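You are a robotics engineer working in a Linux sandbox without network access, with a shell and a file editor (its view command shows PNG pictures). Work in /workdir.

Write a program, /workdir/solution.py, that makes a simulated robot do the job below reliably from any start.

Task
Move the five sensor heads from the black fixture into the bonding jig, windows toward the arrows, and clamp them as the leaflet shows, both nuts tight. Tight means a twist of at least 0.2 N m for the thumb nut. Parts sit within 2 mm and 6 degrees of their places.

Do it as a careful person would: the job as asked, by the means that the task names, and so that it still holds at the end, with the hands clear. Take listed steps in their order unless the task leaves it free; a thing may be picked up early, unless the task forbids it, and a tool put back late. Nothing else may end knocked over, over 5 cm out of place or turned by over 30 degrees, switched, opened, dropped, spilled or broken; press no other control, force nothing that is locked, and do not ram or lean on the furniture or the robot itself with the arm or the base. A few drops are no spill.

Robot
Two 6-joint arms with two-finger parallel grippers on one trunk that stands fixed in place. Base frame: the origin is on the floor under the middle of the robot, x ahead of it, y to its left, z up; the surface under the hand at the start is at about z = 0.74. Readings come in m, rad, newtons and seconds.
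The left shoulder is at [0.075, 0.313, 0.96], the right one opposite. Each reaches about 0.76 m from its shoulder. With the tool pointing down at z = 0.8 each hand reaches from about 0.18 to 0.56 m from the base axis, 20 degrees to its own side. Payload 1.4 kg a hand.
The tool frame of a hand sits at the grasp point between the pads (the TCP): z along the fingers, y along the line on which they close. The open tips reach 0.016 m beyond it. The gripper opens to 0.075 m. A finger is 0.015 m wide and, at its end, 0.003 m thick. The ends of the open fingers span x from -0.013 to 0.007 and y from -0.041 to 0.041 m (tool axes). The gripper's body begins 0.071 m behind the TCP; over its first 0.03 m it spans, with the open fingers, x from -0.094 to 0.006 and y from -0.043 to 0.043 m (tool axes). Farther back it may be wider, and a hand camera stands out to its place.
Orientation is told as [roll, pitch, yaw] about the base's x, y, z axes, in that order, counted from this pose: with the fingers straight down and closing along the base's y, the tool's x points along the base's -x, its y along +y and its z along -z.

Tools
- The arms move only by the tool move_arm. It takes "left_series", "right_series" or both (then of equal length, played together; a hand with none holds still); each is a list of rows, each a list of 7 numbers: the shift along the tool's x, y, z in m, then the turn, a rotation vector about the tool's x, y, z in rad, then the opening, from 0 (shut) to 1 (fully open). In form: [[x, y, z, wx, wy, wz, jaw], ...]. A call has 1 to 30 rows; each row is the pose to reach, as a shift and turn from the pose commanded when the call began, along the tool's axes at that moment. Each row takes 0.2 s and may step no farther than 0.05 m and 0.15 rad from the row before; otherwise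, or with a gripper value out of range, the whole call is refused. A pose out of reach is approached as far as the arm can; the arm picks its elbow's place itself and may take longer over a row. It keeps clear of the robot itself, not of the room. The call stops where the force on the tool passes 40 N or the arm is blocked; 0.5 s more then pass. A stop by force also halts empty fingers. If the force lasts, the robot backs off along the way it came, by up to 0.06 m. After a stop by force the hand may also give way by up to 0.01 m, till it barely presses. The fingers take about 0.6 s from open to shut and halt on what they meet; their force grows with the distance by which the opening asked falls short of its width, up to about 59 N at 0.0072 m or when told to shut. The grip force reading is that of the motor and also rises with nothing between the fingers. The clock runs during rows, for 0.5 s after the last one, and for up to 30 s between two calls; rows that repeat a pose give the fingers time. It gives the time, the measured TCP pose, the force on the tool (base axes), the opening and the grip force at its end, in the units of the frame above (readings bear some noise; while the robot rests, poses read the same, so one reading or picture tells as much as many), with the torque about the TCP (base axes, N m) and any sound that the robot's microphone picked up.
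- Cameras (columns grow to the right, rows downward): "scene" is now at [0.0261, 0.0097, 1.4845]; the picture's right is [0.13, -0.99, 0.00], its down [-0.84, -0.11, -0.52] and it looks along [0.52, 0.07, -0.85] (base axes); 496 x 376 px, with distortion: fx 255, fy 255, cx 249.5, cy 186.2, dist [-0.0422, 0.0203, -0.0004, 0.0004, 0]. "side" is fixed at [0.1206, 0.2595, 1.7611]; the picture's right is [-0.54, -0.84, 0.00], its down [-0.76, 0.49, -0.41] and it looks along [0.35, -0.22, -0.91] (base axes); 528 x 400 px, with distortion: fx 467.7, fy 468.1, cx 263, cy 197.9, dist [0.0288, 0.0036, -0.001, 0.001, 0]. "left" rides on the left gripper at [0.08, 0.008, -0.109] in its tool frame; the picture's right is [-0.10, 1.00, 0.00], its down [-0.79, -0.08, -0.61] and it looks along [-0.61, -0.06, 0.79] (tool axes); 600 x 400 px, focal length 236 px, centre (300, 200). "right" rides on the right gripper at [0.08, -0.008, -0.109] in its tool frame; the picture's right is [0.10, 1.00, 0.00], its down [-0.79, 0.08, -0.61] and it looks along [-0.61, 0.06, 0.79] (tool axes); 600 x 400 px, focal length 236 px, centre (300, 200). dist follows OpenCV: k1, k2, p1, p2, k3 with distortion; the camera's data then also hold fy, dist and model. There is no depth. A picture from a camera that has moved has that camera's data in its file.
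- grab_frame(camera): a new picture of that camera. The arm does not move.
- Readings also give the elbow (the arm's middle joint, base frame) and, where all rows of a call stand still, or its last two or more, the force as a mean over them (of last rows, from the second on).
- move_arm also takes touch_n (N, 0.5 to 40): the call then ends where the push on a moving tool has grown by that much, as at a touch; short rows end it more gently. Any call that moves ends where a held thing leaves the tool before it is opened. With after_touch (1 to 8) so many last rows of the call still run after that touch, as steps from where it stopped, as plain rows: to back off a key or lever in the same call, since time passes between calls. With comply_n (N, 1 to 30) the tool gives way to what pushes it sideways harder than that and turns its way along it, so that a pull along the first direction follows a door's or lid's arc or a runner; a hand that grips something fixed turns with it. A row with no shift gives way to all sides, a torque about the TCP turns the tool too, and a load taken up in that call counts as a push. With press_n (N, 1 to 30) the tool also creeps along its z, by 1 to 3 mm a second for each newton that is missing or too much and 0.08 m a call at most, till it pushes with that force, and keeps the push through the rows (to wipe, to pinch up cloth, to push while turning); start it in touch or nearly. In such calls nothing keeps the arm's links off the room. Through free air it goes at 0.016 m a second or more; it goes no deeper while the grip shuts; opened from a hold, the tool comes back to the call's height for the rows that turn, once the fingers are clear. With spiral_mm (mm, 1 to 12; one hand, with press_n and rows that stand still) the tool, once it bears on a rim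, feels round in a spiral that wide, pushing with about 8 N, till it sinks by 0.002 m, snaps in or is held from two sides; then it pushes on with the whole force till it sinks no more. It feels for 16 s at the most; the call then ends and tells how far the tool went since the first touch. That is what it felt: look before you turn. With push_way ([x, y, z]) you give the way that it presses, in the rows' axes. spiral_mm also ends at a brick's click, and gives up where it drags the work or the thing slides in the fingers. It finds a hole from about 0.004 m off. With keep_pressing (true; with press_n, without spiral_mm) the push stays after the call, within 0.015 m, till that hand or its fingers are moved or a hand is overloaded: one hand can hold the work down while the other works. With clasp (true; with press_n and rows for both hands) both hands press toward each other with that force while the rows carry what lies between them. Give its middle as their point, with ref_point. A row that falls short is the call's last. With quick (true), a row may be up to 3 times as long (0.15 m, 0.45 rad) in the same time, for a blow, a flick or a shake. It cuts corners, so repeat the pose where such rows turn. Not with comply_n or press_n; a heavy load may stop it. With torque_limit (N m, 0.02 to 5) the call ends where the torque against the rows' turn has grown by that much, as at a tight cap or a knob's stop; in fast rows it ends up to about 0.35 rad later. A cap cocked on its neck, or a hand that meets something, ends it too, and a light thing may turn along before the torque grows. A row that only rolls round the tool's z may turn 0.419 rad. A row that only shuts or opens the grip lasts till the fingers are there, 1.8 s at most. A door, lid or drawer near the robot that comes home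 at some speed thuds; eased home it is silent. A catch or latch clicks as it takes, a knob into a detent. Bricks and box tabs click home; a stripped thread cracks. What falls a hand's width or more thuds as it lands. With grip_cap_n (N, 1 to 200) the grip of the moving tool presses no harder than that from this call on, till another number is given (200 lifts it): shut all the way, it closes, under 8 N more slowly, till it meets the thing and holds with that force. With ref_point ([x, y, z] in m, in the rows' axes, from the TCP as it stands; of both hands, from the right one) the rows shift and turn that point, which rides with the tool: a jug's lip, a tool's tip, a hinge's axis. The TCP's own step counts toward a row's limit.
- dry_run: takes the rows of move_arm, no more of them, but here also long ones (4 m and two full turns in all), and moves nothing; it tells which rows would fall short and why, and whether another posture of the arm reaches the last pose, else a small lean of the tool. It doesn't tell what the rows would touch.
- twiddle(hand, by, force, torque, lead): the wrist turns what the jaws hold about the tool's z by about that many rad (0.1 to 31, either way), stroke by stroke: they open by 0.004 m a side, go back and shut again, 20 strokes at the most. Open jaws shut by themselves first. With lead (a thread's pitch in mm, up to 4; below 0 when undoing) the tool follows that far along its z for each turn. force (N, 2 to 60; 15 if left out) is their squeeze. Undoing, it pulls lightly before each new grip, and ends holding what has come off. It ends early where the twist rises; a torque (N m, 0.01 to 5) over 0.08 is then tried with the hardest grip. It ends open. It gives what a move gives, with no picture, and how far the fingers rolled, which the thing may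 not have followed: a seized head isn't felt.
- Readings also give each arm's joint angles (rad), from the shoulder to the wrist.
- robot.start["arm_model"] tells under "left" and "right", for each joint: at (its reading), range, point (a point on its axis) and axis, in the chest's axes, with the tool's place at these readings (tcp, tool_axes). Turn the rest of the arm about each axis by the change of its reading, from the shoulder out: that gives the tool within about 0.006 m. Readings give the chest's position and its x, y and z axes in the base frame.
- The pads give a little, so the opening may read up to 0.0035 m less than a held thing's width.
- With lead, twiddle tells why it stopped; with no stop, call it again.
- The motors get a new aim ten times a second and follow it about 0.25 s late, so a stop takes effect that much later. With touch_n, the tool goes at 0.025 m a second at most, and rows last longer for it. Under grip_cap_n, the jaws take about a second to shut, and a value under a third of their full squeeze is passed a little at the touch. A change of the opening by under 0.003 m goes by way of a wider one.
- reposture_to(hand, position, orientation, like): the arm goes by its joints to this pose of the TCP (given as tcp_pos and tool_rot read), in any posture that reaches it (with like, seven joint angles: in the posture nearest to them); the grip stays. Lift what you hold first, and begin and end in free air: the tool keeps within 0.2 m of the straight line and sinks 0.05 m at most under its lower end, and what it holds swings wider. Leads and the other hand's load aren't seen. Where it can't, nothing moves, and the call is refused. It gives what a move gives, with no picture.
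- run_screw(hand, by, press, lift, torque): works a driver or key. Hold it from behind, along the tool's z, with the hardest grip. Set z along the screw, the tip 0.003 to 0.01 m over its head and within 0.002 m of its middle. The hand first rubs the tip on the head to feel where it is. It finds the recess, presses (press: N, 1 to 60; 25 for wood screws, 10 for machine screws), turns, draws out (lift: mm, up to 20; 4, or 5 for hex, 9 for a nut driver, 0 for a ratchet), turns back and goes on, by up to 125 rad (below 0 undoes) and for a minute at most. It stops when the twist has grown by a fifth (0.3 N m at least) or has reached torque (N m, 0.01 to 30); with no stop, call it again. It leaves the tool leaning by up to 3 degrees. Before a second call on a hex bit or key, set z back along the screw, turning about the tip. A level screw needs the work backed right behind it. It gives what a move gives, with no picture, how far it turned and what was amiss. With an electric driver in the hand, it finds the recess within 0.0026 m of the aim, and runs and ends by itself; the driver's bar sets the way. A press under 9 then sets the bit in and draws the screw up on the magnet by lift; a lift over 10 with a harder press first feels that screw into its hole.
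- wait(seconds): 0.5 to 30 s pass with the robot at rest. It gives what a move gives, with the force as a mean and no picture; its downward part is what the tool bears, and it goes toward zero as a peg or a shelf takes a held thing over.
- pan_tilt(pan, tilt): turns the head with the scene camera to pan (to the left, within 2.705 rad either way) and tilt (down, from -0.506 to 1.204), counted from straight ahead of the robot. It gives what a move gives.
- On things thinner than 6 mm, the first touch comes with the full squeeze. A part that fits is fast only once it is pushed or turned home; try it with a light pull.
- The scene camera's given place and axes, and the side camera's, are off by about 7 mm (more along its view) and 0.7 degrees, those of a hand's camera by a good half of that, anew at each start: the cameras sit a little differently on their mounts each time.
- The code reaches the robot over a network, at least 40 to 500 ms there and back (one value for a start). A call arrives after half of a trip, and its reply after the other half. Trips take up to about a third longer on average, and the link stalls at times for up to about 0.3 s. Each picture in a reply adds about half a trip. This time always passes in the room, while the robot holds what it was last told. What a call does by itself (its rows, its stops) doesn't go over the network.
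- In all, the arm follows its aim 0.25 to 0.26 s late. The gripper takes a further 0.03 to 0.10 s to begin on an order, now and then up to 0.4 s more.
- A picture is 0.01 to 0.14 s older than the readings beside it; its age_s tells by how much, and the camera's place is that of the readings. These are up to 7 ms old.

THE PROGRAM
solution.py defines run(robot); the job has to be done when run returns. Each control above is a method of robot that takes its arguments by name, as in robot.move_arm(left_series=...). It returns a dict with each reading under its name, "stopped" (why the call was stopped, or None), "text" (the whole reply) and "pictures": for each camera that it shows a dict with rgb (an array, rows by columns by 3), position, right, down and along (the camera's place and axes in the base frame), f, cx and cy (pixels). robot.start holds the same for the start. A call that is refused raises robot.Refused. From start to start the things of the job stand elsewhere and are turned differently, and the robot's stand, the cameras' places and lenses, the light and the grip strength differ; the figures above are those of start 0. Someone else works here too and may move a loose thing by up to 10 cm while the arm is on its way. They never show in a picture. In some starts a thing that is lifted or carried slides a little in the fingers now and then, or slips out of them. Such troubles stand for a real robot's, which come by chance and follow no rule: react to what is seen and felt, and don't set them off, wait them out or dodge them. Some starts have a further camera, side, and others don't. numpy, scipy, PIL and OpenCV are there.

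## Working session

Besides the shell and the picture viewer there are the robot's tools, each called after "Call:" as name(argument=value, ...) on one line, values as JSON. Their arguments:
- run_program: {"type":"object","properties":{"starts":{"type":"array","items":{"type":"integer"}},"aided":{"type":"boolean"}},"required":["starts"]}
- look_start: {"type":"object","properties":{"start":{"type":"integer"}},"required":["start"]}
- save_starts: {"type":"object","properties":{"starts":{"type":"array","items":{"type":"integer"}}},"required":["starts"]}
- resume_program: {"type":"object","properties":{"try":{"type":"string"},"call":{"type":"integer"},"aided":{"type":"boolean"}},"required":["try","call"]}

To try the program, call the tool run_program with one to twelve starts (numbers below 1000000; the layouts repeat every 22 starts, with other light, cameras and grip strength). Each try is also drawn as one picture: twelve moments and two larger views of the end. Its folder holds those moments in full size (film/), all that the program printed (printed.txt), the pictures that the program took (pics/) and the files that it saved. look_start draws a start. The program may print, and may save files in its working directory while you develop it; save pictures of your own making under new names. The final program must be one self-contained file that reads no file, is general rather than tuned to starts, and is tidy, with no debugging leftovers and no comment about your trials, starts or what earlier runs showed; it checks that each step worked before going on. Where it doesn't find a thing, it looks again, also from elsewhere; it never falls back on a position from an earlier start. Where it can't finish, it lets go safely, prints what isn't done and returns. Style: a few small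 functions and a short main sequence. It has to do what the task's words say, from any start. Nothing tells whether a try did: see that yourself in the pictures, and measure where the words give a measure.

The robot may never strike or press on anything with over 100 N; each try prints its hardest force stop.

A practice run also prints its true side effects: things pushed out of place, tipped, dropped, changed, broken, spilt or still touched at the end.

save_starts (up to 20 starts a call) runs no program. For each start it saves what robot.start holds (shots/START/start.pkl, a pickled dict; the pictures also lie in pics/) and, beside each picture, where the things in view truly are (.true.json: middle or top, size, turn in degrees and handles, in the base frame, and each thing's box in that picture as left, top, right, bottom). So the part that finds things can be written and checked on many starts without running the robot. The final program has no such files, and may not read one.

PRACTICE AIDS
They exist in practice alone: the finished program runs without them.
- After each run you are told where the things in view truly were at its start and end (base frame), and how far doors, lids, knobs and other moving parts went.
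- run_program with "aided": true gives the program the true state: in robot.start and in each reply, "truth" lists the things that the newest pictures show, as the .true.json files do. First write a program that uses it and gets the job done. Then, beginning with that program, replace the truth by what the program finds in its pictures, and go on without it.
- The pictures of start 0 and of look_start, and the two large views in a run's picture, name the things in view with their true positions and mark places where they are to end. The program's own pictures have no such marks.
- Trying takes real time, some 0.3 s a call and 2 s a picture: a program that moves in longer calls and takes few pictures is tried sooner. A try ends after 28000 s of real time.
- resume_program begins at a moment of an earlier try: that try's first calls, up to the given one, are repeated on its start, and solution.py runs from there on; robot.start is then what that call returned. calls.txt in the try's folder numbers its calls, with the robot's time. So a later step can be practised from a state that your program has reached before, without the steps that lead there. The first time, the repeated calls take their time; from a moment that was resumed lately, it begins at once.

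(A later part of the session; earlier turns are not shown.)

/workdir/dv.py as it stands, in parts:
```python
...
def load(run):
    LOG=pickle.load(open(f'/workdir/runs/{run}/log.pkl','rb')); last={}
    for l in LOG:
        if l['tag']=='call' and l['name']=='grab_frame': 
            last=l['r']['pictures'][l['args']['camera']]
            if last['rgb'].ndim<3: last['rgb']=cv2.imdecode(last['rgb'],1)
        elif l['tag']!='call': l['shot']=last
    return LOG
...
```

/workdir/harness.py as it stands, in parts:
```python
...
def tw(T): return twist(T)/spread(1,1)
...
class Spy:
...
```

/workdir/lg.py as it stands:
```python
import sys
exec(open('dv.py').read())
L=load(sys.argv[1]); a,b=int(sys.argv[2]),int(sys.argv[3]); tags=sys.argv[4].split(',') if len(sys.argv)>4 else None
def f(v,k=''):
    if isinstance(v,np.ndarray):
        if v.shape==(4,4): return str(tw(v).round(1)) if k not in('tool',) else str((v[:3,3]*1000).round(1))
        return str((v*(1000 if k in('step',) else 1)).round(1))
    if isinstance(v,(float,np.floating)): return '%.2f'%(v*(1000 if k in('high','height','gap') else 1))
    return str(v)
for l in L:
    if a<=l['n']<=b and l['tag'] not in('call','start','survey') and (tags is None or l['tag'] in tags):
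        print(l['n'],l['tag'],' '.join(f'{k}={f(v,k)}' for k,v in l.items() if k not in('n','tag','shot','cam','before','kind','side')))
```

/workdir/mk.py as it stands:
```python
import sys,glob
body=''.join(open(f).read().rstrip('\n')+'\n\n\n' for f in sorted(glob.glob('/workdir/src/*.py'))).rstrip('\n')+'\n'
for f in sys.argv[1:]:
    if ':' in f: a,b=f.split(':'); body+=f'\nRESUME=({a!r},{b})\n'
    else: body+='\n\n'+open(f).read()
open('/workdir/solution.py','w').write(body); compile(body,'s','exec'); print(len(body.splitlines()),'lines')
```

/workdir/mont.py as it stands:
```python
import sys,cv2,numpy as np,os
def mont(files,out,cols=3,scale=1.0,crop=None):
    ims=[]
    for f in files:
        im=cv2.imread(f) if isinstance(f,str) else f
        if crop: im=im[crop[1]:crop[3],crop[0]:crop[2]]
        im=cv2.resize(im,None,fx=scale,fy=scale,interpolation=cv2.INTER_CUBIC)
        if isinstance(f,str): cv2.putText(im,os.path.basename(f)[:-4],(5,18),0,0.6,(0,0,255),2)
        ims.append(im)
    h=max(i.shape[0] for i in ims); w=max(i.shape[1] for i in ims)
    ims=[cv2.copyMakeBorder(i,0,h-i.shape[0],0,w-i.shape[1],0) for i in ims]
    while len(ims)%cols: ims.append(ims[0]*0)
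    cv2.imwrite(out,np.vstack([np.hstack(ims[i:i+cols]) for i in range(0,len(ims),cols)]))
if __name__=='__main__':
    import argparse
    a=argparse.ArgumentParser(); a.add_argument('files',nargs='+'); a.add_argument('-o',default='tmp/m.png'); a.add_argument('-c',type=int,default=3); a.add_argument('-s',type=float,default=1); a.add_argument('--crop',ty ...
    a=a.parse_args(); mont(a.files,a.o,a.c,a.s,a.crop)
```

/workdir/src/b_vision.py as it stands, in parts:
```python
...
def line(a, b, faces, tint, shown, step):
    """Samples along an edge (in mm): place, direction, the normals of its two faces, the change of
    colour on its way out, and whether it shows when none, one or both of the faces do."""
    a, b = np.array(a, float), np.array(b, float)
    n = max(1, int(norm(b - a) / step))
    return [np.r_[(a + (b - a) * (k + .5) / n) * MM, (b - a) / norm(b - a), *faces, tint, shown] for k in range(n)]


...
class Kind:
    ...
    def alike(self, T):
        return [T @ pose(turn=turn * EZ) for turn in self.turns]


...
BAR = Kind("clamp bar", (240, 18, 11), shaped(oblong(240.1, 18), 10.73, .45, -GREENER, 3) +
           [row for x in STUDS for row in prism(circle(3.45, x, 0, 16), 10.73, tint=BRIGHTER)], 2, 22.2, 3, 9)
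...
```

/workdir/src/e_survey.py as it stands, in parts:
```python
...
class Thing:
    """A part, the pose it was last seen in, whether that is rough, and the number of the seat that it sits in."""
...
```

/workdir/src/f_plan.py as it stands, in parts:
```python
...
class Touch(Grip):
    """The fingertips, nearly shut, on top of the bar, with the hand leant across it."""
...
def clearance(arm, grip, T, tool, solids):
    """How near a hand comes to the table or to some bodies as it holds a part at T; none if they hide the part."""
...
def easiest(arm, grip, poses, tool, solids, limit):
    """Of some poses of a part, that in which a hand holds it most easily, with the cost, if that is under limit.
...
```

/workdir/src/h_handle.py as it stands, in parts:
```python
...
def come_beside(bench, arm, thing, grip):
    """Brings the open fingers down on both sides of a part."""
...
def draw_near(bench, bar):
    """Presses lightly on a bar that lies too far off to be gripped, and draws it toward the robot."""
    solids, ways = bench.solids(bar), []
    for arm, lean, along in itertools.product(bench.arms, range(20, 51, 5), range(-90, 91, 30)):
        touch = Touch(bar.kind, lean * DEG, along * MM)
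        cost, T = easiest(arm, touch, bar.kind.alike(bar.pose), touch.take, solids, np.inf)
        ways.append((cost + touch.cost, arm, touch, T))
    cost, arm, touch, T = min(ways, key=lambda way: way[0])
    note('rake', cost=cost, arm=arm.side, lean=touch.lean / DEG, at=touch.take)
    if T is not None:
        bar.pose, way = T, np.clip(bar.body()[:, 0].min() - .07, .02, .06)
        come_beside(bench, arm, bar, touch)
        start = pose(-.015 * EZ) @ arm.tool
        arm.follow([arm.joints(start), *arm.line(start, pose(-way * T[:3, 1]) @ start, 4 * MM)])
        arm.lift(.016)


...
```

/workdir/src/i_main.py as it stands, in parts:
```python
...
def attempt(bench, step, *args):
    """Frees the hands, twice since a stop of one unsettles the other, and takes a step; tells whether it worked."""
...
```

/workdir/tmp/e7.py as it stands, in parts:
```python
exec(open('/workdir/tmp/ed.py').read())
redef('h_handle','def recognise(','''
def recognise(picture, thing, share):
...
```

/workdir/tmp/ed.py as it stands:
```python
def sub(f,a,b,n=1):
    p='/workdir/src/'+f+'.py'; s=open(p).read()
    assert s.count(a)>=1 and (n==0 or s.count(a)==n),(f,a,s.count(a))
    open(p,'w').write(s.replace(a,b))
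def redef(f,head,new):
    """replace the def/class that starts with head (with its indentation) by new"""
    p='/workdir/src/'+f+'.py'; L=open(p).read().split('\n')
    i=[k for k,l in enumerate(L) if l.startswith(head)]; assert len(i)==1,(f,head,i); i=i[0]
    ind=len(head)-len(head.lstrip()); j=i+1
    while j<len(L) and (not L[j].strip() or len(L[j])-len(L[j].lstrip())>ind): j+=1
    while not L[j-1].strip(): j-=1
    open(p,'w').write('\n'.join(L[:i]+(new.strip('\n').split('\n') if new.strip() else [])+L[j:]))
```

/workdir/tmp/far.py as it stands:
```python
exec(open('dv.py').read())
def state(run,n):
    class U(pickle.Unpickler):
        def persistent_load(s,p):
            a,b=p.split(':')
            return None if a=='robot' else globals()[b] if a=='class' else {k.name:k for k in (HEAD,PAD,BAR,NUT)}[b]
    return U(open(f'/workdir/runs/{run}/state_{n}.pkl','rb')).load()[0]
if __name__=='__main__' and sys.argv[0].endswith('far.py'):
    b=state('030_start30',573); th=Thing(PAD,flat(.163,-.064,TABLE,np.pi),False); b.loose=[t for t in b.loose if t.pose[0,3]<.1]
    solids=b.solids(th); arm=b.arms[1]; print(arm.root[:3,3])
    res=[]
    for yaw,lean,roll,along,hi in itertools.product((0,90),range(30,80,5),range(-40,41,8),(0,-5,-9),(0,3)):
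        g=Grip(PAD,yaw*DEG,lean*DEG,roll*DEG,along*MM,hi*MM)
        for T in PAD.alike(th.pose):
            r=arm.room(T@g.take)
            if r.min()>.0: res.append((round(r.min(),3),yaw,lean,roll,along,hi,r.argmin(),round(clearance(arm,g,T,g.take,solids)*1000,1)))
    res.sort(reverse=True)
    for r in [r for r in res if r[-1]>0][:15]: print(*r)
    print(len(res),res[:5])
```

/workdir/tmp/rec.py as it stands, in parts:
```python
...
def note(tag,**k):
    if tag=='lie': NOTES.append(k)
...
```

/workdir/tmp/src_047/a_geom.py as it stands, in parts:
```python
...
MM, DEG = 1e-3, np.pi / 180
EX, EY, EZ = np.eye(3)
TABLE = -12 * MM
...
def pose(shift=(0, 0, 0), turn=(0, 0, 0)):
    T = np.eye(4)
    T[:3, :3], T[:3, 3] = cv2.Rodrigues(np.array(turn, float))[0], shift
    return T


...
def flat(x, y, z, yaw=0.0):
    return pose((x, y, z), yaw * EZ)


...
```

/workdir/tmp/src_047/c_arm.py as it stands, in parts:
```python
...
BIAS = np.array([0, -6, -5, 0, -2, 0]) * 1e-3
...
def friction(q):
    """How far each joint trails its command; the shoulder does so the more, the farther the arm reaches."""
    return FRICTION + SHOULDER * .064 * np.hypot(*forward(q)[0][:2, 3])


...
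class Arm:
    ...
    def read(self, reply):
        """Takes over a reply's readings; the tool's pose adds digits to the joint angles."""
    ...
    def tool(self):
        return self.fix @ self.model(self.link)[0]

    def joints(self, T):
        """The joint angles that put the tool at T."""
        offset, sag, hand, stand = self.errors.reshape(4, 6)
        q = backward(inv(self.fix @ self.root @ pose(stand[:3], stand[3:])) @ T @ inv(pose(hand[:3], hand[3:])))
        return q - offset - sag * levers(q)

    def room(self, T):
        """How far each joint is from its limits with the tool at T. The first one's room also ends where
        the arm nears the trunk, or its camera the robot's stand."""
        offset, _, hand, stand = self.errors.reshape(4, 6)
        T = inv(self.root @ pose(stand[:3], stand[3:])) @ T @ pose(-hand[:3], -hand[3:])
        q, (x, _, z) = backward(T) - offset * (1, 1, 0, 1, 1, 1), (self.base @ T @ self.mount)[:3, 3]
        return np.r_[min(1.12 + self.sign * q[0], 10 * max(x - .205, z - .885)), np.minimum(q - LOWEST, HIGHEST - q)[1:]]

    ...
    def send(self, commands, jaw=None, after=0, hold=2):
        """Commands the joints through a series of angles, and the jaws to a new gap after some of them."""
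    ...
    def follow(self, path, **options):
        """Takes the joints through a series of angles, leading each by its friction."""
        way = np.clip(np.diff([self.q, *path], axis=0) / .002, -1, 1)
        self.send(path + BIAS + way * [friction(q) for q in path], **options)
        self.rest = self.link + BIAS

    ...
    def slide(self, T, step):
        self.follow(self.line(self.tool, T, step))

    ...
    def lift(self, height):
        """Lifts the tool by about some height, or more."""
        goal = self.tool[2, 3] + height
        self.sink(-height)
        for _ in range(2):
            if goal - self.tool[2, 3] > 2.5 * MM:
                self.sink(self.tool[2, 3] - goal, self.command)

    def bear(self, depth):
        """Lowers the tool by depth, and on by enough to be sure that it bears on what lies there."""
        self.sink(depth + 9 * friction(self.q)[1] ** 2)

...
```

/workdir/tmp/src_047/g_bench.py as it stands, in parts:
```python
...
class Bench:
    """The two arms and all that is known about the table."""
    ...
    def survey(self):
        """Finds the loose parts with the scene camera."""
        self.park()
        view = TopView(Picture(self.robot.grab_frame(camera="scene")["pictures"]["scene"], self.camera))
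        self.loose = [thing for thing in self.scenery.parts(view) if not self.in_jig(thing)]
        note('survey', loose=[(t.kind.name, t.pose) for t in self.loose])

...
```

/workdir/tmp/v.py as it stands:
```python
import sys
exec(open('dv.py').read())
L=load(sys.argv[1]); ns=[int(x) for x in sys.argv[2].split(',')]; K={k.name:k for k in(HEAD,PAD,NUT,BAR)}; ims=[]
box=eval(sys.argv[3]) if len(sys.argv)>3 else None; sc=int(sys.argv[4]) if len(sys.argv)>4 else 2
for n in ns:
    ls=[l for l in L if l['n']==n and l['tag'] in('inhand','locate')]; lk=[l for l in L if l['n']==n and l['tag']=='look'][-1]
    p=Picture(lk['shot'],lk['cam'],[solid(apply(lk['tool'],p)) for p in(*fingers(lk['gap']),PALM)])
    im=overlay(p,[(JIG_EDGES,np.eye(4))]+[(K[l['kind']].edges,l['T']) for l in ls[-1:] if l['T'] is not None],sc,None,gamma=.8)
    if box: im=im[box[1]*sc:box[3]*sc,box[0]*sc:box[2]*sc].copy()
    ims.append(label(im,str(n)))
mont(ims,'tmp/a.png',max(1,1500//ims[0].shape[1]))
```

```bash
cd /workdir && python3 lg.py 049_start122 62 80 rake,early,locate,depth,line; python3 - <<'E'
exec(open('dv.py').read())
L=load('049_start122')
for l in L:
    if l['tag']=='call' and 68<=l['n']<=79 and 'time' in l['r']:
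        r=l['r']; print(l['n'],l['name'],list(l['args'])[:1],np.round(r['left_tcp_pos'],4).tolist(),r['left_force'],r['left_joint angles'],r['left_finger_gap'])
E
python3 tmp/v.py 049_start122 70,74 '(150,80,450,260)' 3
```

```text
68 locate T=[176.9  52.9 -12.1   0.   -0.   89.2] share=0.71
68 early what=clamp bar at=[176.9  52.9 -12.    0.    0.   89.2] now=30.00 later=30.00
68 rake cost=1.95 arm=left lean=50.00 at=[ -0.   -8.   26.6 -97.5  97.5  45.5]
70 locate T=[179.3  50.3 -11.9   0.   -0.  -90.3] share=0.91
70 line off=1.58 step=[  0.   -0.    0.    5.2   3.2 -20.9] height=9.37
73 locate T=[179.7  50.1 -12.    0.   -0.  -90.4] share=0.91
73 line off=0.64 step=[ 0.  -0.   0.   3.1  2.1 -0.6] height=8.72
75 locate T=[179.   49.5 -12.3   0.   -0.  -90.5] share=0.89
75 depth high=1.39 miss=[ 1.5 -0.4  0.4 -1.   0.1  0.2]
69 move_arm ['left_series'] [0.6774, 0.1013, 0.7614] [0.6, 0.3, 2.8] [0.375, 1.269, 0.0, 0.867, 0.218, 1.881, 0.227] 0.0096
71 move_arm ['left_series'] [0.6776, 0.1001, 0.7609] [2.8, -1.4, -0.7] [0.375, 1.269, 0.0, 0.867, 0.22, 1.878, 0.246] 0.0096
72 move_arm ['left_series'] [0.6777, 0.1, 0.7608] [2.2, -0.2, -1.5] [0.375, 1.271, 0.0, 0.864, 0.222, 1.878, 0.246] 0.0096
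74 move_arm ['left_series'] [0.6745, 0.1006, 0.7532] [-0.3, -0.6, 0.9] [0.375, 1.281, 0.0, 0.867, 0.222, 1.878, 0.246] 0.0096
76 move_arm ['left_series'] [0.6175, 0.1021, 0.7421] [7.7, -3.1, -4.6] [0.415, 1.07, 0.0, 1.363, -0.063, 1.909, 0.272] 0.0096
77 move_arm ['left_series'] [0.6244, 0.1012, 0.7588] [2.9, -1.3, -4.3] [0.412, 1.042, 0.0, 1.36, -0.063, 1.909, 0.272] 0.0096
78 move_arm ['left_series'] [0.4844, 0.4427, 0.8932] [6.0, 1.5, 0.5] [-0.293, 0.496, 0.0, 1.566, 0.661, 1.698, 0.168] 0.0096
79 move_arm ['left_series'] [0.2023, 0.5288, 0.963] [0.9, 2.5, 0.0] [-0.981, 0.22, 0.0, 1.662, 1.326, 1.63, 0.017] 0.0096Traceback (most recent call last):
  File "/workdir/tmp/v.py", line 6, in <module>
    ls=[l for l in L if l['n']==n and l['tag'] in('inhand','locate')]; lk=[l for l in L if l['n']==n and l['tag']=='look'][-1]
                                                                          ~~~~~~~~~~~~~~~~~~~~~~~~~~~~~~~~~~~~~~~~~~~~~~~~^^^^
IndexError: list index out of range
```

```bash
cd /workdir && python3 - <<'E'
exec(open('/workdir/tmp/ed.py').read())
sub('h_handle','''        start = pose(-.015 * EZ) @ arm.tool
        arm.follow([arm.joints(start), *arm.line(start, pose(-way * T[:3, 1]) @ start, 4 * MM)])
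''','''        arm.bear(.01)
        start = pose(-.02 * EZ) @ arm.tool
        path = arm.line(start, pose(-way * T[:3, 1]) @ start, 2 * MM)
        for k in range(0, len(path), 3):
            arm.send([q + BIAS + np.sign(path[-1] - path[0]) * friction(q) for q in path[k:k + 3]])
            print(Spy.n, (arm.tool[:3, 3] * 1000).round(1), arm.robot.last['left_force'], [t['centre'] for t in arm.robot.truth if 'bar' in t['name']])
        arm.rest = arm.link + BIAS
''')
E
cat > tmp/probe_stock.py <<'E'
def run(robot):
    bench = Bench(robot)
    bench.survey()
    attempt(bench, fetch, next(t for t in bench.loose if t.kind is BAR))
E
python3 mk.py 047_start122:62 tmp/probe_stock.py harness.py
```

```text
1673 lines
```

Call:
resume_program(try="047_start122", call=62, aided=true)

```text
start 122: the program ran to its end; ended at 184 s after 25 calls; force stops 0; side effects: none; picture: runs/050_start122/film.png
truly, at the start (base frame, m): sensor head middle [0.52, 0.413, 0.779], turned -90.0 degrees; pressure pad middle [0.361, 0.028, 0.745], turned 15.0 degrees; sensor head middle [0.52, 0.374, 0.779], turned -90.0 degrees; pressure pad middle [0.582, -0.062, 0.745], turned -137.0 degrees; sensor head middle [0.52, 0.335, 0.779], turned -90.0 degrees; pressure pad middle [0.574, -0.346, 0.749], turned -150.0 degrees; sensor head middle [0.52, 0.296, 0.779], turned -90.0 degrees; pressure pad middle [0.673, -0.153, 0.745], turned -138.0 degrees; sensor head middle [0.52, 0.257, 0.779], turned -90.0 degrees; pressure pad middle [0.365, -0.083, 0.745], turned 21.0 degrees; clamp bar middle [0.631, 0.017, 0.745], turned -87.0 degrees; thumb nut middle [0.304, -0.155, 0.747], turned 136.0 degrees; thumb nut middle [0.463, -0.437, 0.747], turned -81.0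 degrees; kitting tray middle [0.526, -0.264, 0.744], turned -90.0 degrees
truly, at the end (base frame, m): sensor head middle [0.52, 0.413, 0.779], turned -90.0 degrees; pressure pad middle [0.361, 0.028, 0.745], turned 15.0 degrees; sensor head middle [0.52, 0.374, 0.779], turned -90.0 degrees; pressure pad middle [0.582, -0.062, 0.745], turned -137.0 degrees; sensor head middle [0.52, 0.335, 0.779], turned -90.0 degrees; pressure pad middle [0.574, -0.346, 0.749], turned -150.0 degrees; sensor head middle [0.52, 0.296, 0.779], turned -90.0 degrees; pressure pad middle [0.341, -0.029, 0.745], turned -134.0 degrees; sensor head middle [0.52, 0.257, 0.779], turned -90.0 degrees; pressure pad middle [0.365, -0.083, 0.745], turned 21.0 degrees; clamp bar middle [0.677, 0.103, 0.745], turned -91.0 degrees; thumb nut middle [0.304, -0.155, 0.747], turned 136.0 degrees; thumb nut middle [0.463, -0.437, 0.747], turned -81.0 degrees; leaflet middle [0.799, 0.117, 0.873], turned -94.0 degrees; kitting tray middle [0.526, -0.264, 0.744], turned -90.0 degrees
77 [179.9  47.6  16. ] [10.0, -2.9, -0.1] [[0.677, 0.103, 0.745]]
78 [178.9  48.7  20.5] [10.7, -2.5, -0.4] [[0.677, 0.103, 0.745]]
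79 [174.6  48.2  22.7] [11.0, -3.0, -1.3] [[0.677, 0.103, 0.745]]
80 [173.8  49.3  26.2] [13.3, -2.7, -1.5] [[0.677, 0.103, 0.745]]
81 [172.9  50.9  30.8] [12.5, -2.1, -1.9] [[0.677, 0.103, 0.745]]
82 [171.9  52.7  34.6] [14.2, -2.5, -2.9] [[0.677, 0.103, 0.745]]
83 [170.9  54.4  39. ] [15.8, -2.0, -4.8] [[0.677, 0.103, 0.745]]
84 [169.7  55.7  42.5] [17.2, -1.5, -5.6] [[0.677, 0.103, 0.745]]
85 [168.1  57.6  47.2] [19.6, -1.8, -6.5] [[0.677, 0.103, 0.745]]
86 [139.3  46.   28.6] [8.0, -2.1, -0.9] [[0.677, 0.103, 0.745]]
T 87 the clamp bar lay out of reach
```

```bash
cd /workdir && python3 - <<'E'
exec(open('/workdir/tmp/ed.py').read())
redef('f_plan','class Touch(','''
class Hook(Grip):
    """The fingertips, nearly shut, just behind the bar's far edge, with the hand leant across it."""

    def __init__(self, kind, lean, along):
        behind = kind.size[1] / 2 + (3 + 6 * np.tan(lean)) * MM
        super().__init__(kind, np.pi / 2, lean, 0, behind, kind.size[2] - kind.grip_height - 6 * MM)
        self.width, self.take, self.cost = 0, pose(along * EX) @ self.take, 3 * lean + abs(along) / .05
''')
redef('h_handle','def draw_near(','''
def draw_near(bench, bar):
    """Draws a bar that lies too far off to be gripped a little toward the robot."""
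    solids, ways = bench.solids(bar), []
    for arm, lean, along, T in itertools.product(bench.arms, range(20, 51, 3), range(-100, 101, 20), bar.kind.alike(bar.pose)):
        hook = Hook(bar.kind, lean * DEG, along * MM)
        costs = [easiest(arm, hook, [T @ pose(-way * EY)], hook.take, solids, np.inf)[0] for way in (0, .015, .03, .045)]
        ways.append((max(costs) + hook.cost, arm, hook, T))
    cost, arm, hook, bar.pose = min(ways, key=lambda way: way[0])
    note('rake', cost=cost, arm=arm.side, lean=hook.lean / DEG, at=hook.take)
    if cost < np.inf:
        come_beside(bench, arm, bar, hook)
        for way in -.04, .008:
            arm.slide(pose(way * bar.pose[:3, 1]) @ arm.tool, 3 * MM)
        arm.lift(.016)
''')
E
cat > tmp/b2.py <<'E'
exec(open('tmp/far.py').read())
b=state('047_start122',68); th=Thing(BAR,flat(.177,.052,TABLE,89.2*DEG),False); b.loose=[t for t in b.loose if t.kind is not BAR]
solids=b.solids(th)
for arm,lean,along in itertools.product(b.arms[:1],range(41,51,3),range(-100,1,20)):
    h=Hook(BAR,lean*DEG,along*MM); T=BAR.alike(th.pose)[1]
    r=arm.room(T@h.take)
    print(lean,along,round(r.min(),2),[round(clearance(arm,h,T@pose(-w*EY),h.take,solids)*1000,1).item() for w in (0,.015,.03,.045)],tw(T@h.take)[:3])
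E
python3 tmp/b2.py
```

```text
41 -100 0.04 [7.4, 7.4, 7.4, 7.4] [189.35 151.84   9.67]
41 -80 0.04 [8.8, 22.2, 21.5, 21.7] [189.07 131.84   9.67]
41 -60 0.04 [7.7, 7.0, 5.4, 4.7] [188.79 111.84   9.67]
41 -40 0.04 [6.6, 6.5, -0.6, -0.0] [188.51  91.84   9.67]
41 -20 0.04 [5.5, 7.3, 2.9, 4.5] [188.23  71.85   9.67]
41 0 0.04 [4.4, 18.6, 19.9, 19.7] [187.95  51.85   9.67]
44 -100 0.13 [3.8, 3.6, 3.4, 4.0] [189.32 151.84   9.37]
44 -80 0.07 [8.5, 20.4, 20.4, 20.4] [189.04 131.84   9.37]
44 -60 0.04 [7.4, 4.0, 3.3, 2.7] [188.76 111.84   9.37]
44 -40 0.04 [6.3, 2.6, -0.6, -0.9] [188.48  91.84   9.37]
44 -20 0.04 [5.2, 3.4, 1.7, 1.5] [188.2   71.85   9.37]
44 0 0.04 [4.1, 16.4, 16.4, 16.4] [187.92  51.85   9.37]
47 -100 0.28 [3.8, 3.6, 3.3, 4.0] [189.37 151.84   9.03]
47 -80 0.23 [8.2, 12.6, 12.6, 12.6] [189.09 131.84   9.03]
47 -60 0.17 [7.1, 4.0, 2.8, 2.5] [188.81 111.84   9.03]Traceback (most recent call last):
  File "/workdir/tmp/b2.py", line 7, in <module>
    print(lean,along,round(r.min(),2),[round(clearance(arm,h,T@pose(-w*EY),h.take,solids)*1000,1).item() for w in (0,.015,.03,.045)],tw(T@h.take)[:3])
                                       ^^^^^^^^^^^^^^^^^^^^^^^^^^^^^^^^^^^^^^^^^^^^^^^^^^^^^^^^^^^^^^^
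AttributeError: 'int' object has no attribute 'item'
```

```bash
cd /workdir && python3 - <<'E'
exec(open('/workdir/tmp/ed.py').read())
redef('h_handle','def draw_near(','''
def draw_near(bench, bar):
    """Draws a bar that lies too far off to be gripped a little toward the robot."""
    def clear(arm, hook, T):
        return min(.008, *(clearance(arm, hook, T @ pose(-way * EY), hook.take, solids) for way in (0, .015, .03, .045)))

    hooks = [Hook(bar.kind, lean * DEG, along * MM) for lean in range(20, 51, 3) for along in range(-100, 101, 20)]
    solids, ways = bench.solids(bar), itertools.product(bench.arms, hooks, bar.kind.alike(bar.pose))
    ways = [(arm, hook, T) for arm, hook, T in ways if arm.room(T @ hook.take).min() > .1 and clear(arm, hook, T) > 3 * MM]
    if ways:
        arm, hook, bar.pose = min(ways, key=lambda way: way[1].cost - clear(*way) / MM)
        note('rake', arm=arm.side, lean=hook.lean / DEG, at=hook.take)
        come_beside(bench, arm, bar, hook)
        for way in -.04, .008:
            arm.slide(pose(way * bar.pose[:3, 1]) @ arm.tool, 3 * MM)
        arm.lift(.016)
''')
E
cat > tmp/probe_stock.py <<'E'
def run(robot):
    bench = Bench(robot)
    for _ in range(3):
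        bench.survey(); print(Spy.n, [(np.round(t['centre'], 3).tolist(), t['yaw'], t['tilt']) for t in bench.robot.truth if 'bar' in t['name']])
        if attempt(bench, fetch, next(t for t in bench.loose if t.kind is BAR)): break
E
python3 mk.py 047_start122:62 tmp/probe_stock.py harness.py
```

```text
1670 lines
```

Call:
resume_program(try="047_start122", call=62, aided=true)

```text
start 122: the program ran to its end; ended at 238 s after 48 calls; force stops 0; side effects: none; picture: runs/051_start122/film.png
truly, at the start (base frame, m): sensor head middle [0.52, 0.413, 0.779], turned -90.0 degrees; pressure pad middle [0.361, 0.028, 0.745], turned 15.0 degrees; sensor head middle [0.52, 0.374, 0.779], turned -90.0 degrees; pressure pad middle [0.582, -0.062, 0.745], turned -137.0 degrees; sensor head middle [0.52, 0.335, 0.779], turned -90.0 degrees; pressure pad middle [0.574, -0.346, 0.749], turned -150.0 degrees; sensor head middle [0.52, 0.296, 0.779], turned -90.0 degrees; pressure pad middle [0.673, -0.153, 0.745], turned -138.0 degrees; sensor head middle [0.52, 0.257, 0.779], turned -90.0 degrees; pressure pad middle [0.365, -0.083, 0.745], turned 21.0 degrees; clamp bar middle [0.631, 0.017, 0.745], turned -87.0 degrees; thumb nut middle [0.304, -0.155, 0.747], turned 136.0 degrees; thumb nut middle [0.463, -0.437, 0.747], turned -81.0 degrees; kitting tray middle [0.526, -0.264, 0.744], turned -90.0 degrees
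truly, at the end (base frame, m): sensor head middle [0.52, 0.413, 0.779], turned -90.0 degrees; pressure pad middle [0.361, 0.028, 0.745], turned 15.0 degrees; sensor head middle [0.52, 0.374, 0.779], turned -90.0 degrees; pressure pad middle [0.582, -0.062, 0.745], turned -137.0 degrees; sensor head middle [0.52, 0.335, 0.779], turned -90.0 degrees; pressure pad middle [0.574, -0.346, 0.749], turned -150.0 degrees; sensor head middle [0.52, 0.296, 0.779], turned -90.0 degrees; pressure pad middle [0.341, -0.029, 0.745], turned -134.0 degrees; sensor head middle [0.52, 0.257, 0.779], turned -90.0 degrees; pressure pad middle [0.365, -0.083, 0.745], turned 21.0 degrees; clamp bar middle [0.674, 0.103, 0.745], turned -89.0 degrees; thumb nut middle [0.304, -0.155, 0.747], turned 136.0 degrees; thumb nut middle [0.463, -0.437, 0.747], turned -81.0 degrees; leaflet middle [0.799, 0.117, 0.873], turned -94.0 degrees
65 [([0.677, 0.103, 0.745], -91.0, 0)]
T 78 the clamp bar lay out of reach
81 [([0.677, 0.103, 0.745], -91.0, 0)]
T 94 the clamp bar lay out of reach
97 [([0.676, 0.103, 0.745], -90.0, 0)]
T 110 the clamp bar lay out of reach
```

```bash
cd /workdir && python3 lg.py 051_start122 62 112 rake,locate,depth,line; python3 - <<'E'
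exec(open('dv.py').read())
L=load('051_start122')
for l in L:
    if l['tag']=='call' and 68<=l['n']<=112 and 'time' in l['r']:
        r=l['r']
        if r['left_tcp_pos'][2]<.78: print(l['n'],np.round(r['left_tcp_pos'],4).tolist(),r['left_force'],r['left_joint angles'],r['left_finger_gap'])
print([l['n'] for l in L if l['tag']=='look'])
E
```

```text
68 locate T=[177.   51.9 -12.1   0.   -0.   89.1] share=0.72
68 rake arm=left lean=47.00 at=[-80.   11.   21.  -99.5  99.5  43.3]
70 locate T=[181.   50.8 -12.1   0.   -0.  -91. ] share=0.93
70 line off=2.94 step=[  0.    0.    0.  -15.6   7.4  -9.8] height=9.70
73 locate T=[181.3  51.3 -12.    0.   -0.  -90.9] share=0.91
73 line off=0.61 step=[ 0.  -0.   0.   3.7 -0.5 -0.3] height=11.84
75 locate T=[181.2  51.  -12.2   0.   -0.  -90.9] share=0.86
75 depth high=1.14 miss=[ 1.7 -0.1 -0.1 -0.9  0.7  0.1]
84 locate T=[176.4  52.  -12.1   0.   -0.   89.6] share=0.73
84 rake arm=left lean=47.00 at=[-80.   11.   21.  -99.5  99.5  43.3]
86 locate T=[179.9  50.5 -12.1   0.   -0.  -90.8] share=0.90
86 line off=3.98 step=[  0.    0.    0.  -23.    9.3  -9.9] height=10.82
89 locate T=[181.   51.5 -11.9   0.   -0.  -90.5] share=0.87
89 line off=0.56 step=[ 0.  -0.   0.   2.3 -1.2 -2.6] height=13.33
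91 locate T=[180.2  51.3 -12.2   0.   -0.  -90.6] share=0.88
91 depth high=0.14 miss=[ 0.6 -0.2 -0.5 -1.   0.9  0.1]
100 locate T=[175.1  51.6 -12.1   0.   -0.   90.1] share=0.75
100 rake arm=left lean=44.00 at=[ -80.    10.9   21.4 -101.5  101.5   41. ]
102 locate T=[184.   52.2 -12.7   0.   -0.  -90.2] share=0.92
102 line off=6.09 step=[  0.    0.    0.  -43.  -11.5  -4.1] height=12.47
104 locate T=[184.8  51.9 -12.1   0.   -0.  -89.9] share=0.91
104 line off=0.87 step=[ 0.   0.   0.  -2.5  3.  -1.4] height=16.60
107 locate T=[182.7  51.8 -12.5   0.   -0.  -90.3] share=0.88
107 depth high=0.73 miss=[ 0.9 -0.9  0.1  0.5  1.7  0.1]
69 [0.6963, 0.1797, 0.7559] [1.2, -0.4, 2.1] [0.227, 1.304, 0.0, 0.785, 0.305, 1.763, 0.138] 0.0096
71 [0.7002, 0.1784, 0.7581] [6.0, -0.5, -0.9] [0.225, 1.302, 0.0, 0.789, 0.284, 1.758, 0.148] 0.0096
72 [0.7001, 0.1779, 0.758] [5.5, -0.1, -2.0] [0.225, 1.304, 0.0, 0.787, 0.284, 1.754, 0.147] 0.0096
74 [0.6971, 0.1784, 0.747] [-3.0, 1.0, 1.5] [0.225, 1.326, 0.0, 0.775, 0.293, 1.754, 0.147] 0.0096
76 [0.6596, 0.1813, 0.7506] [9.0, -1.0, -3.1] [0.237, 1.122, 0.0, 1.185, 0.082, 1.763, 0.15] 0.0096
77 [0.669, 0.1824, 0.7514] [-9.3, 2.9, 3.2] [0.232, 1.155, 0.0, 1.117, 0.11, 1.763, 0.147] 0.0096
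78 [0.6745, 0.1801, 0.7683] [2.3, -0.8, -2.8] [0.232, 1.124, 0.0, 1.124, 0.101, 1.763, 0.148] 0.0096
85 [0.6944, 0.18, 0.7571] [-0.4, -0.3, 2.1] [0.229, 1.286, 0.0, 0.819, 0.288, 1.77, 0.14] 0.0098
87 [0.6986, 0.178, 0.7596] [5.2, -0.8, -0.1] [0.227, 1.283, 0.0, 0.826, 0.258, 1.761, 0.15] 0.0098
88 [0.6996, 0.1779, 0.7594] [1.9, -0.7, -0.4] [0.225, 1.288, 0.0, 0.817, 0.264, 1.758, 0.15] 0.0098
90 [0.6952, 0.1788, 0.746] [-3.9, 1.5, 2.0] [0.227, 1.312, 0.0, 0.81, 0.269, 1.758, 0.15] 0.0098
92 [0.6575, 0.1812, 0.7501] [8.7, -1.8, -3.0] [0.239, 1.114, 0.0, 1.206, 0.068, 1.766, 0.152] 0.0098
93 [0.666, 0.1823, 0.7503] [-11.0, 1.5, 3.3] [0.234, 1.145, 0.0, 1.143, 0.096, 1.765, 0.148] 0.0098
94 [0.6715, 0.1801, 0.7687] [2.2, -1.2, -2.6] [0.234, 1.11, 0.0, 1.15, 0.089, 1.765, 0.15] 0.0098
101 [0.6936, 0.179, 0.7595] [0.2, -0.4, 2.9] [0.23, 1.349, 0.0, 0.653, 0.445, 1.772, 0.157] 0.0096
103 [0.7022, 0.179, 0.7638] [3.6, -1.5, -0.8] [0.229, 1.351, 0.0, 0.651, 0.405, 1.784, 0.162] 0.0096
105 [0.6977, 0.1802, 0.7496] [-1.1, 0.5, 1.9] [0.229, 1.377, 0.0, 0.642, 0.41, 1.784, 0.161] 0.0096
106 [0.6964, 0.1804, 0.7479] [0.0, 0.1, 1.8] [0.229, 1.375, 0.0, 0.653, 0.405, 1.784, 0.161] 0.0096
108 [0.6585, 0.1819, 0.752] [9.1, -1.3, -3.0] [0.243, 1.136, 0.0, 1.129, 0.161, 1.791, 0.164] 0.0096
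109 [0.6669, 0.183, 0.7529] [-10.1, 2.6, 3.1] [0.237, 1.169, 0.0, 1.065, 0.188, 1.789, 0.162] 0.0096
110 [0.6716, 0.1807, 0.7671] [0.3, -0.3, -3.1] [0.239, 1.141, 0.0, 1.072, 0.18, 1.789, 0.164] 0.0096
[68, 70, 73, 75, 84, 86, 89, 91, 100, 102, 104, 107]
```

```bash
cd /workdir && python3 - <<'E'
exec(open('/workdir/tmp/ed.py').read())
redef('f_plan','class Hook(','''
class Hook(Grip):
    """The fingertips, nearly shut, just behind the bar, with the hand leant across it."""

    def __init__(self, kind, lean, along):
        behind = kind.size[1] / 2 + 2 * MM + (kind.size[2] - kind.grip_height) * np.tan(lean)
        super().__init__(kind, np.pi / 2, lean, 0, behind, 0)
        self.width, self.take, self.cost = 0, pose(along * EX) @ self.take, 3 * lean + abs(along) / .05
''')
sub('h_handle','''        for way in -.04, .008:
            arm.slide(pose(way * bar.pose[:3, 1]) @ arm.tool, 3 * MM)
''','''        start = pose(-.012 * EZ) @ arm.tool
        arm.follow(arm.line(start, pose(-.04 * bar.pose[:3, 1]) @ start, 2 * MM))
        arm.slide(pose(.008 * bar.pose[:3, 1]) @ arm.tool, 3 * MM)
''')
E
python3 mk.py 047_start122:62 tmp/probe_stock.py harness.py
```

```text
1671 lines
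```

Call:
resume_program(try="047_start122", call=62, aided=true)

```text
start 122: the program ran to its end; ended at 304 s after 104 calls; force stops 0; side effects: none; picture: runs/052_start122/film.png
truly, at the start (base frame, m): sensor head middle [0.52, 0.413, 0.779], turned -90.0 degrees; pressure pad middle [0.361, 0.028, 0.745], turned 15.0 degrees; sensor head middle [0.52, 0.374, 0.779], turned -90.0 degrees; pressure pad middle [0.582, -0.062, 0.745], turned -137.0 degrees; sensor head middle [0.52, 0.335, 0.779], turned -90.0 degrees; pressure pad middle [0.574, -0.346, 0.749], turned -150.0 degrees; sensor head middle [0.52, 0.296, 0.779], turned -90.0 degrees; pressure pad middle [0.673, -0.153, 0.745], turned -138.0 degrees; sensor head middle [0.52, 0.257, 0.779], turned -90.0 degrees; pressure pad middle [0.365, -0.083, 0.745], turned 21.0 degrees; clamp bar middle [0.631, 0.017, 0.745], turned -87.0 degrees; thumb nut middle [0.304, -0.155, 0.747], turned 136.0 degrees; thumb nut middle [0.463, -0.437, 0.747], turned -81.0 degrees; kitting tray middle [0.526, -0.264, 0.744], turned -90.0 degrees
truly, at the end (base frame, m): sensor head middle [0.52, 0.413, 0.779], turned -90.0 degrees; pressure pad middle [0.361, 0.028, 0.745], turned 15.0 degrees; sensor head middle [0.52, 0.374, 0.779], turned -90.0 degrees; pressure pad middle [0.582, -0.062, 0.745], turned -137.0 degrees; sensor head middle [0.52, 0.335, 0.779], turned -90.0 degrees; pressure pad middle [0.574, -0.346, 0.749], turned -150.0 degrees; sensor head middle [0.52, 0.296, 0.779], turned -90.0 degrees; pressure pad middle [0.341, -0.029, 0.745], turned -134.0 degrees; sensor head middle [0.52, 0.257, 0.779], turned -90.0 degrees; pressure pad middle [0.365, -0.083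, 0.745], turned 21.0 degrees; clamp bar middle [0.665, 0.103, 0.745], turned -85.0 degrees; thumb nut middle [0.304, -0.155, 0.747], turned 136.0 degrees; thumb nut middle [0.463, -0.437, 0.747], turned -81.0 degrees; leaflet middle [0.799, 0.117, 0.873], turned -94.0 degrees
65 [([0.677, 0.103, 0.745], -91.0, 0)]
T 80 the clamp bar lay out of reach
83 [([0.671, 0.103, 0.745], -88.0, 0)]
T 98 the clamp bar lay out of reach
101 [([0.664, 0.103, 0.745], -84.0, 0)]
T 166 the fingers do not come down beside the clamp bar
```

```bash
cd /workdir && python3 lg.py 052_start122 62 170 rake,depth,plan,early; python3 - <<'E'
exec(open('dv.py').read())
L=load('052_start122')
for l in L:
    if l['tag']=='call' and 68<=l['n']<=125 and 'time' in l['r']:
        r=l['r']
        if r['left_tcp_pos'][2]<.78: print(l['n'],np.round(r['left_tcp_pos'],4).tolist(),r['left_force'],r['left_joint angles'],r['left_finger_gap'], [(t['centre'],t['yaw']) for t in r['truth'] if 'bar' in t['name']])
print([l['n'] for l in L if l['tag']=='look'])
E
```

```text
68 early what=clamp bar at=[176.9  52.  -12.    0.    0.   89.2] now=30.00 later=30.00
68 rake arm=left lean=47.00 at=[-80.   12.1  19.  -99.5  99.5  43.3]
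76 depth high=0.99 miss=[ 1.4 -0.9 -0.1 -0.5  1.1 -0.1]
86 early what=clamp bar at=[172.   54.8 -12.    0.    0.   92.2] now=30.00 later=30.00
86 rake arm=left lean=44.00 at=[ -80.    11.9   19.4 -101.5  101.5   41. ]
94 depth high=0.88 miss=[ 1.3 -1.4 -0.1 -0.4  1.1  0. ]
104 early what=clamp bar at=[163.3  52.7 -12.    0.    0.   95.3] now=20.40 later=20.40
104 plan what=clamp bar at=[163.3  52.7 -12.    0.    0.   95.3] arm=left grip=y0 l40 r20 a-72 to=[-220.  -40.  -12.   -0.   -0.  -90.] cost=20.40
117 depth high=12.71 miss=[ 6.3 -8.6  8.   2.5  1.7 -1.1]
131 depth high=2.42 miss=[ 1.6 -1.4  1.3  1.9  0.  -0.3]
143 depth high=13.48 miss=[ 7.4 -9.9  7.3  3.4  0.4 -1.2]
157 depth high=2.30 miss=[ 1.7 -0.4  1.6  2.1  0.3 -0.1]
165 depth high=2.34 miss=[ 1.7 -0.4  1.6  2.1  0.4 -0.2]
69 [0.6973, 0.18, 0.756] [1.2, 0.4, 2.6] [0.227, 1.304, 0.0, 0.791, 0.293, 1.77, 0.136] 0.0096 [([0.677, 0.103, 0.745], -91.0)]
71 [0.702, 0.1787, 0.7586] [4.8, -1.3, -0.9] [0.225, 1.302, 0.0, 0.792, 0.271, 1.763, 0.143] 0.0096 [([0.677, 0.103, 0.745], -91.0)]
72 [0.7023, 0.1784, 0.7586] [4.0, -0.4, -1.6] [0.227, 1.306, 0.0, 0.787, 0.274, 1.763, 0.143] 0.0096 [([0.677, 0.103, 0.745], -91.0)]
74 [0.6973, 0.179, 0.7459] [0.5, -0.1, 1.6] [0.227, 1.323, 0.0, 0.791, 0.274, 1.763, 0.143] 0.0096 [([0.677, 0.103, 0.745], -91.0)]
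75 [0.6977, 0.1788, 0.7449] [-3.1, 0.6, 4.0] [0.227, 1.33, 0.0, 0.78, 0.279, 1.763, 0.143] 0.0096 [([0.677, 0.103, 0.745], -91.0)]
77 [0.6864, 0.18, 0.7472] [11.2, -2.0, -3.1] [0.23, 1.222, 0.0, 1.018, 0.108, 1.765, 0.145] 0.0096 [([0.674, 0.103, 0.745], -89.0)]
78 [0.6707, 0.1807, 0.7508] [9.4, -0.7, -2.3] [0.236, 1.138, 0.0, 1.183, 0.014, 1.772, 0.147] 0.0096 [([0.671, 0.103, 0.745], -88.0)]
79 [0.6782, 0.1824, 0.7496] [-9.3, 2.0, 3.1] [0.23, 1.169, 0.0, 1.129, 0.033, 1.772, 0.145] 0.0096 [([0.671, 0.103, 0.745], -88.0)]
80 [0.685, 0.1798, 0.7691] [3.1, -0.9, -3.3] [0.232, 1.14, 0.0, 1.126, 0.031, 1.772, 0.145] 0.0096 [([0.671, 0.103, 0.745], -88.0)]
87 [0.6865, 0.1819, 0.7584] [1.0, -0.5, 1.8] [0.232, 1.295, 0.0, 0.77, 0.386, 1.798, 0.188] 0.0096 [([0.671, 0.103, 0.745], -88.0)]
89 [0.6929, 0.1798, 0.7613] [0.9, 1.3, 0.1] [0.232, 1.3, 0.0, 0.761, 0.36, 1.792, 0.194] 0.0096 [([0.671, 0.103, 0.745], -88.0)]
90 [0.6929, 0.1799, 0.7615] [1.1, 0.3, -0.5] [0.232, 1.3, 0.0, 0.761, 0.36, 1.798, 0.194] 0.0096 [([0.671, 0.103, 0.745], -88.0)]
92 [0.6882, 0.1822, 0.7465] [-2.8, 1.2, 2.5] [0.232, 1.325, 0.0, 0.756, 0.365, 1.799, 0.194] 0.0096 [([0.671, 0.103, 0.745], -88.0)]
93 [0.6878, 0.1823, 0.7463] [-2.0, -0.2, 1.8] [0.232, 1.323, 0.0, 0.761, 0.363, 1.799, 0.194] 0.0096 [([0.671, 0.103, 0.745], -88.0)]
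95 [0.6763, 0.1824, 0.7481] [10.6, -2.1, -1.8] [0.236, 1.211, 0.0, 1.005, 0.188, 1.801, 0.195] 0.0096 [([0.668, 0.103, 0.745], -86.0)]
96 [0.6624, 0.182, 0.7525] [9.4, -1.5, -1.6] [0.244, 1.129, 0.0, 1.166, 0.093, 1.812, 0.201] 0.0096 [([0.664, 0.103, 0.745], -84.0)]
97 [0.669, 0.1827, 0.7496] [-10.5, 1.6, 2.3] [0.241, 1.162, 0.0, 1.11, 0.115, 1.81, 0.199] 0.0096 [([0.664, 0.103, 0.745], -84.0)]
98 [0.6747, 0.1795, 0.7688] [2.0, -0.9, -2.3] [0.243, 1.129, 0.0, 1.115, 0.11, 1.812, 0.201] 0.0096 [([0.664, 0.103, 0.745], -84.0)]
106 [0.6657, 0.1815, 0.7656] [1.7, 0.1, 2.6] [0.11, 1.339, 0.0, 0.606, 0.773, 1.014, -1.33] 0.0324 [([0.664, 0.103, 0.745], -84.0)]
108 [0.6741, 0.1768, 0.7708] [6.1, -1.4, -0.8] [0.108, 1.346, 0.0, 0.595, 0.737, 0.986, -1.326] 0.0324 [([0.664, 0.103, 0.745], -84.0)]
109 [0.6761, 0.1757, 0.7714] [5.9, -0.3, -1.8] [0.108, 1.356, 0.0, 0.574, 0.744, 0.983, -1.328] 0.0324 [([0.664, 0.103, 0.745], -84.0)]
111 [0.6705, 0.177, 0.7566] [-1.4, 0.0, 3.9] [0.108, 1.379, 0.0, 0.574, 0.747, 0.983, -1.328] 0.0324 [([0.664, 0.103, 0.745], -84.0)]
112 [0.6705, 0.177, 0.7565] [-2.1, 0.1, 5.9] [0.108, 1.377, 0.0, 0.576, 0.745, 0.983, -1.328] 0.0324 [([0.664, 0.103, 0.745], -84.0)]
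113 [0.6703, 0.1769, 0.7564] [-2.7, 0.7, 5.8] [0.108, 1.375, 0.0, 0.581, 0.744, 0.983, -1.328] 0.0324 [([0.664, 0.103, 0.745], -84.0)]
114 [0.6696, 0.1769, 0.7564] [-4.0, 0.7, 5.8] [0.108, 1.368, 0.0, 0.595, 0.735, 0.981, -1.328] 0.0324 [([0.664, 0.103, 0.745], -84.0)]
115 [0.6707, 0.1771, 0.7564] [-3.1, 0.5, 6.3] [0.106, 1.382, 0.0, 0.569, 0.749, 0.977, -1.328] 0.0324 [([0.664, 0.103, 0.745], -84.0)]
116 [0.6704, 0.1767, 0.7561] [-3.6, 1.7, 7.4] [0.106, 1.379, 0.0, 0.578, 0.744, 0.976, -1.328] 0.0324 [([0.664, 0.103, 0.745], -84.0)]
118 [0.6714, 0.176, 0.7603] [9.0, -0.4, -3.6] [0.106, 1.372, 0.0, 0.578, 0.744, 0.974, -1.328] 0.0324 [([0.664, 0.103, 0.745], -84.0)]
120 [0.67, 0.1744, 0.7586] [2.5, -0.3, -0.2] [0.117, 1.365, 0.0, 0.592, 0.738, 1.002, -1.316] 0.0324 [([0.664, 0.103, 0.745], -84.0)]
122 [0.6698, 0.1762, 0.7574] [4.1, -0.1, 0.0] [0.117, 1.372, 0.0, 0.579, 0.749, 1.014, -1.316] 0.0324 [([0.664, 0.103, 0.745], -84.0)]
123 [0.6696, 0.1767, 0.7575] [3.4, -0.7, 0.5] [0.115, 1.361, 0.0, 0.6, 0.735, 1.014, -1.316] 0.0324 [([0.664, 0.103, 0.745], -84.0)]
125 [0.6661, 0.176, 0.7469] [-0.8, 0.5, 6.2] [0.117, 1.382, 0.0, 0.593, 0.738, 1.011, -1.316] 0.0324 [([0.664, 0.103, 0.745], -84.0)]
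[68, 70, 73, 76, 86, 88, 91, 94, 104, 107, 110, 117, 119, 121, 124, 131, 133, 136, 143, 147, 150, 157, 159, 165]
```

```bash
cd /workdir && ls && wc -l src/*.py && cat mk.py && ls runs | tail -20
```

```text
an.py
cal1.py
cal2.py
cal3.py
dv.py
harness.py
lg.py
lib0.py
lp.py
lq.py
mk.py
mont.py
p1.py
p2.py
p3.py
pics
probes_b1.py
probes_fetch.py
probes_n1.py
probes_n2.py
probes_n3.py
probes_n4.py
probes_p4.py
probes_p5.py
probes_p6.py
probes_p7.py
probes_p8.py
probes_p9.py
probes_s1.py
probes_s2.py
probes_setup.py
runs
shots
solution.py
src
stack.py
start0
tmp
tr.py
trk.py
tt.py
vis0.py
   71 src/a_geom.py
  290 src/b_vision.py
  289 src/c_arm.py
   48 src/d_cal.py
  128 src/e_survey.py
  141 src/f_plan.py
   69 src/g_bench.py
  410 src/h_handle.py
  150 src/i_main.py
 1596 total
import sys,glob
body=''.join(open(f).read().rstrip('\n')+'\n\n\n' for f in sorted(glob.glob('/workdir/src/*.py'))).rstrip('\n')+'\n'
for f in sys.argv[1:]:
    if ':' in f: a,b=f.split(':'); body+=f'\nRESUME=({a!r},{b})\n'
    else: body+='\n\n'+open(f).read()
open('/workdir/solution.py','w').write(body); compile(body,'s','exec'); print(len(body.splitlines()),'lines')
044_start78
045_start78
046_start96
047_start108
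047_start109
047_start110
047_start111
047_start112
047_start113
047_start114
047_start115
047_start118
047_start121
047_start122
047_start128
048_start122
049_start122
050_start122
051_start122
052_start122
```

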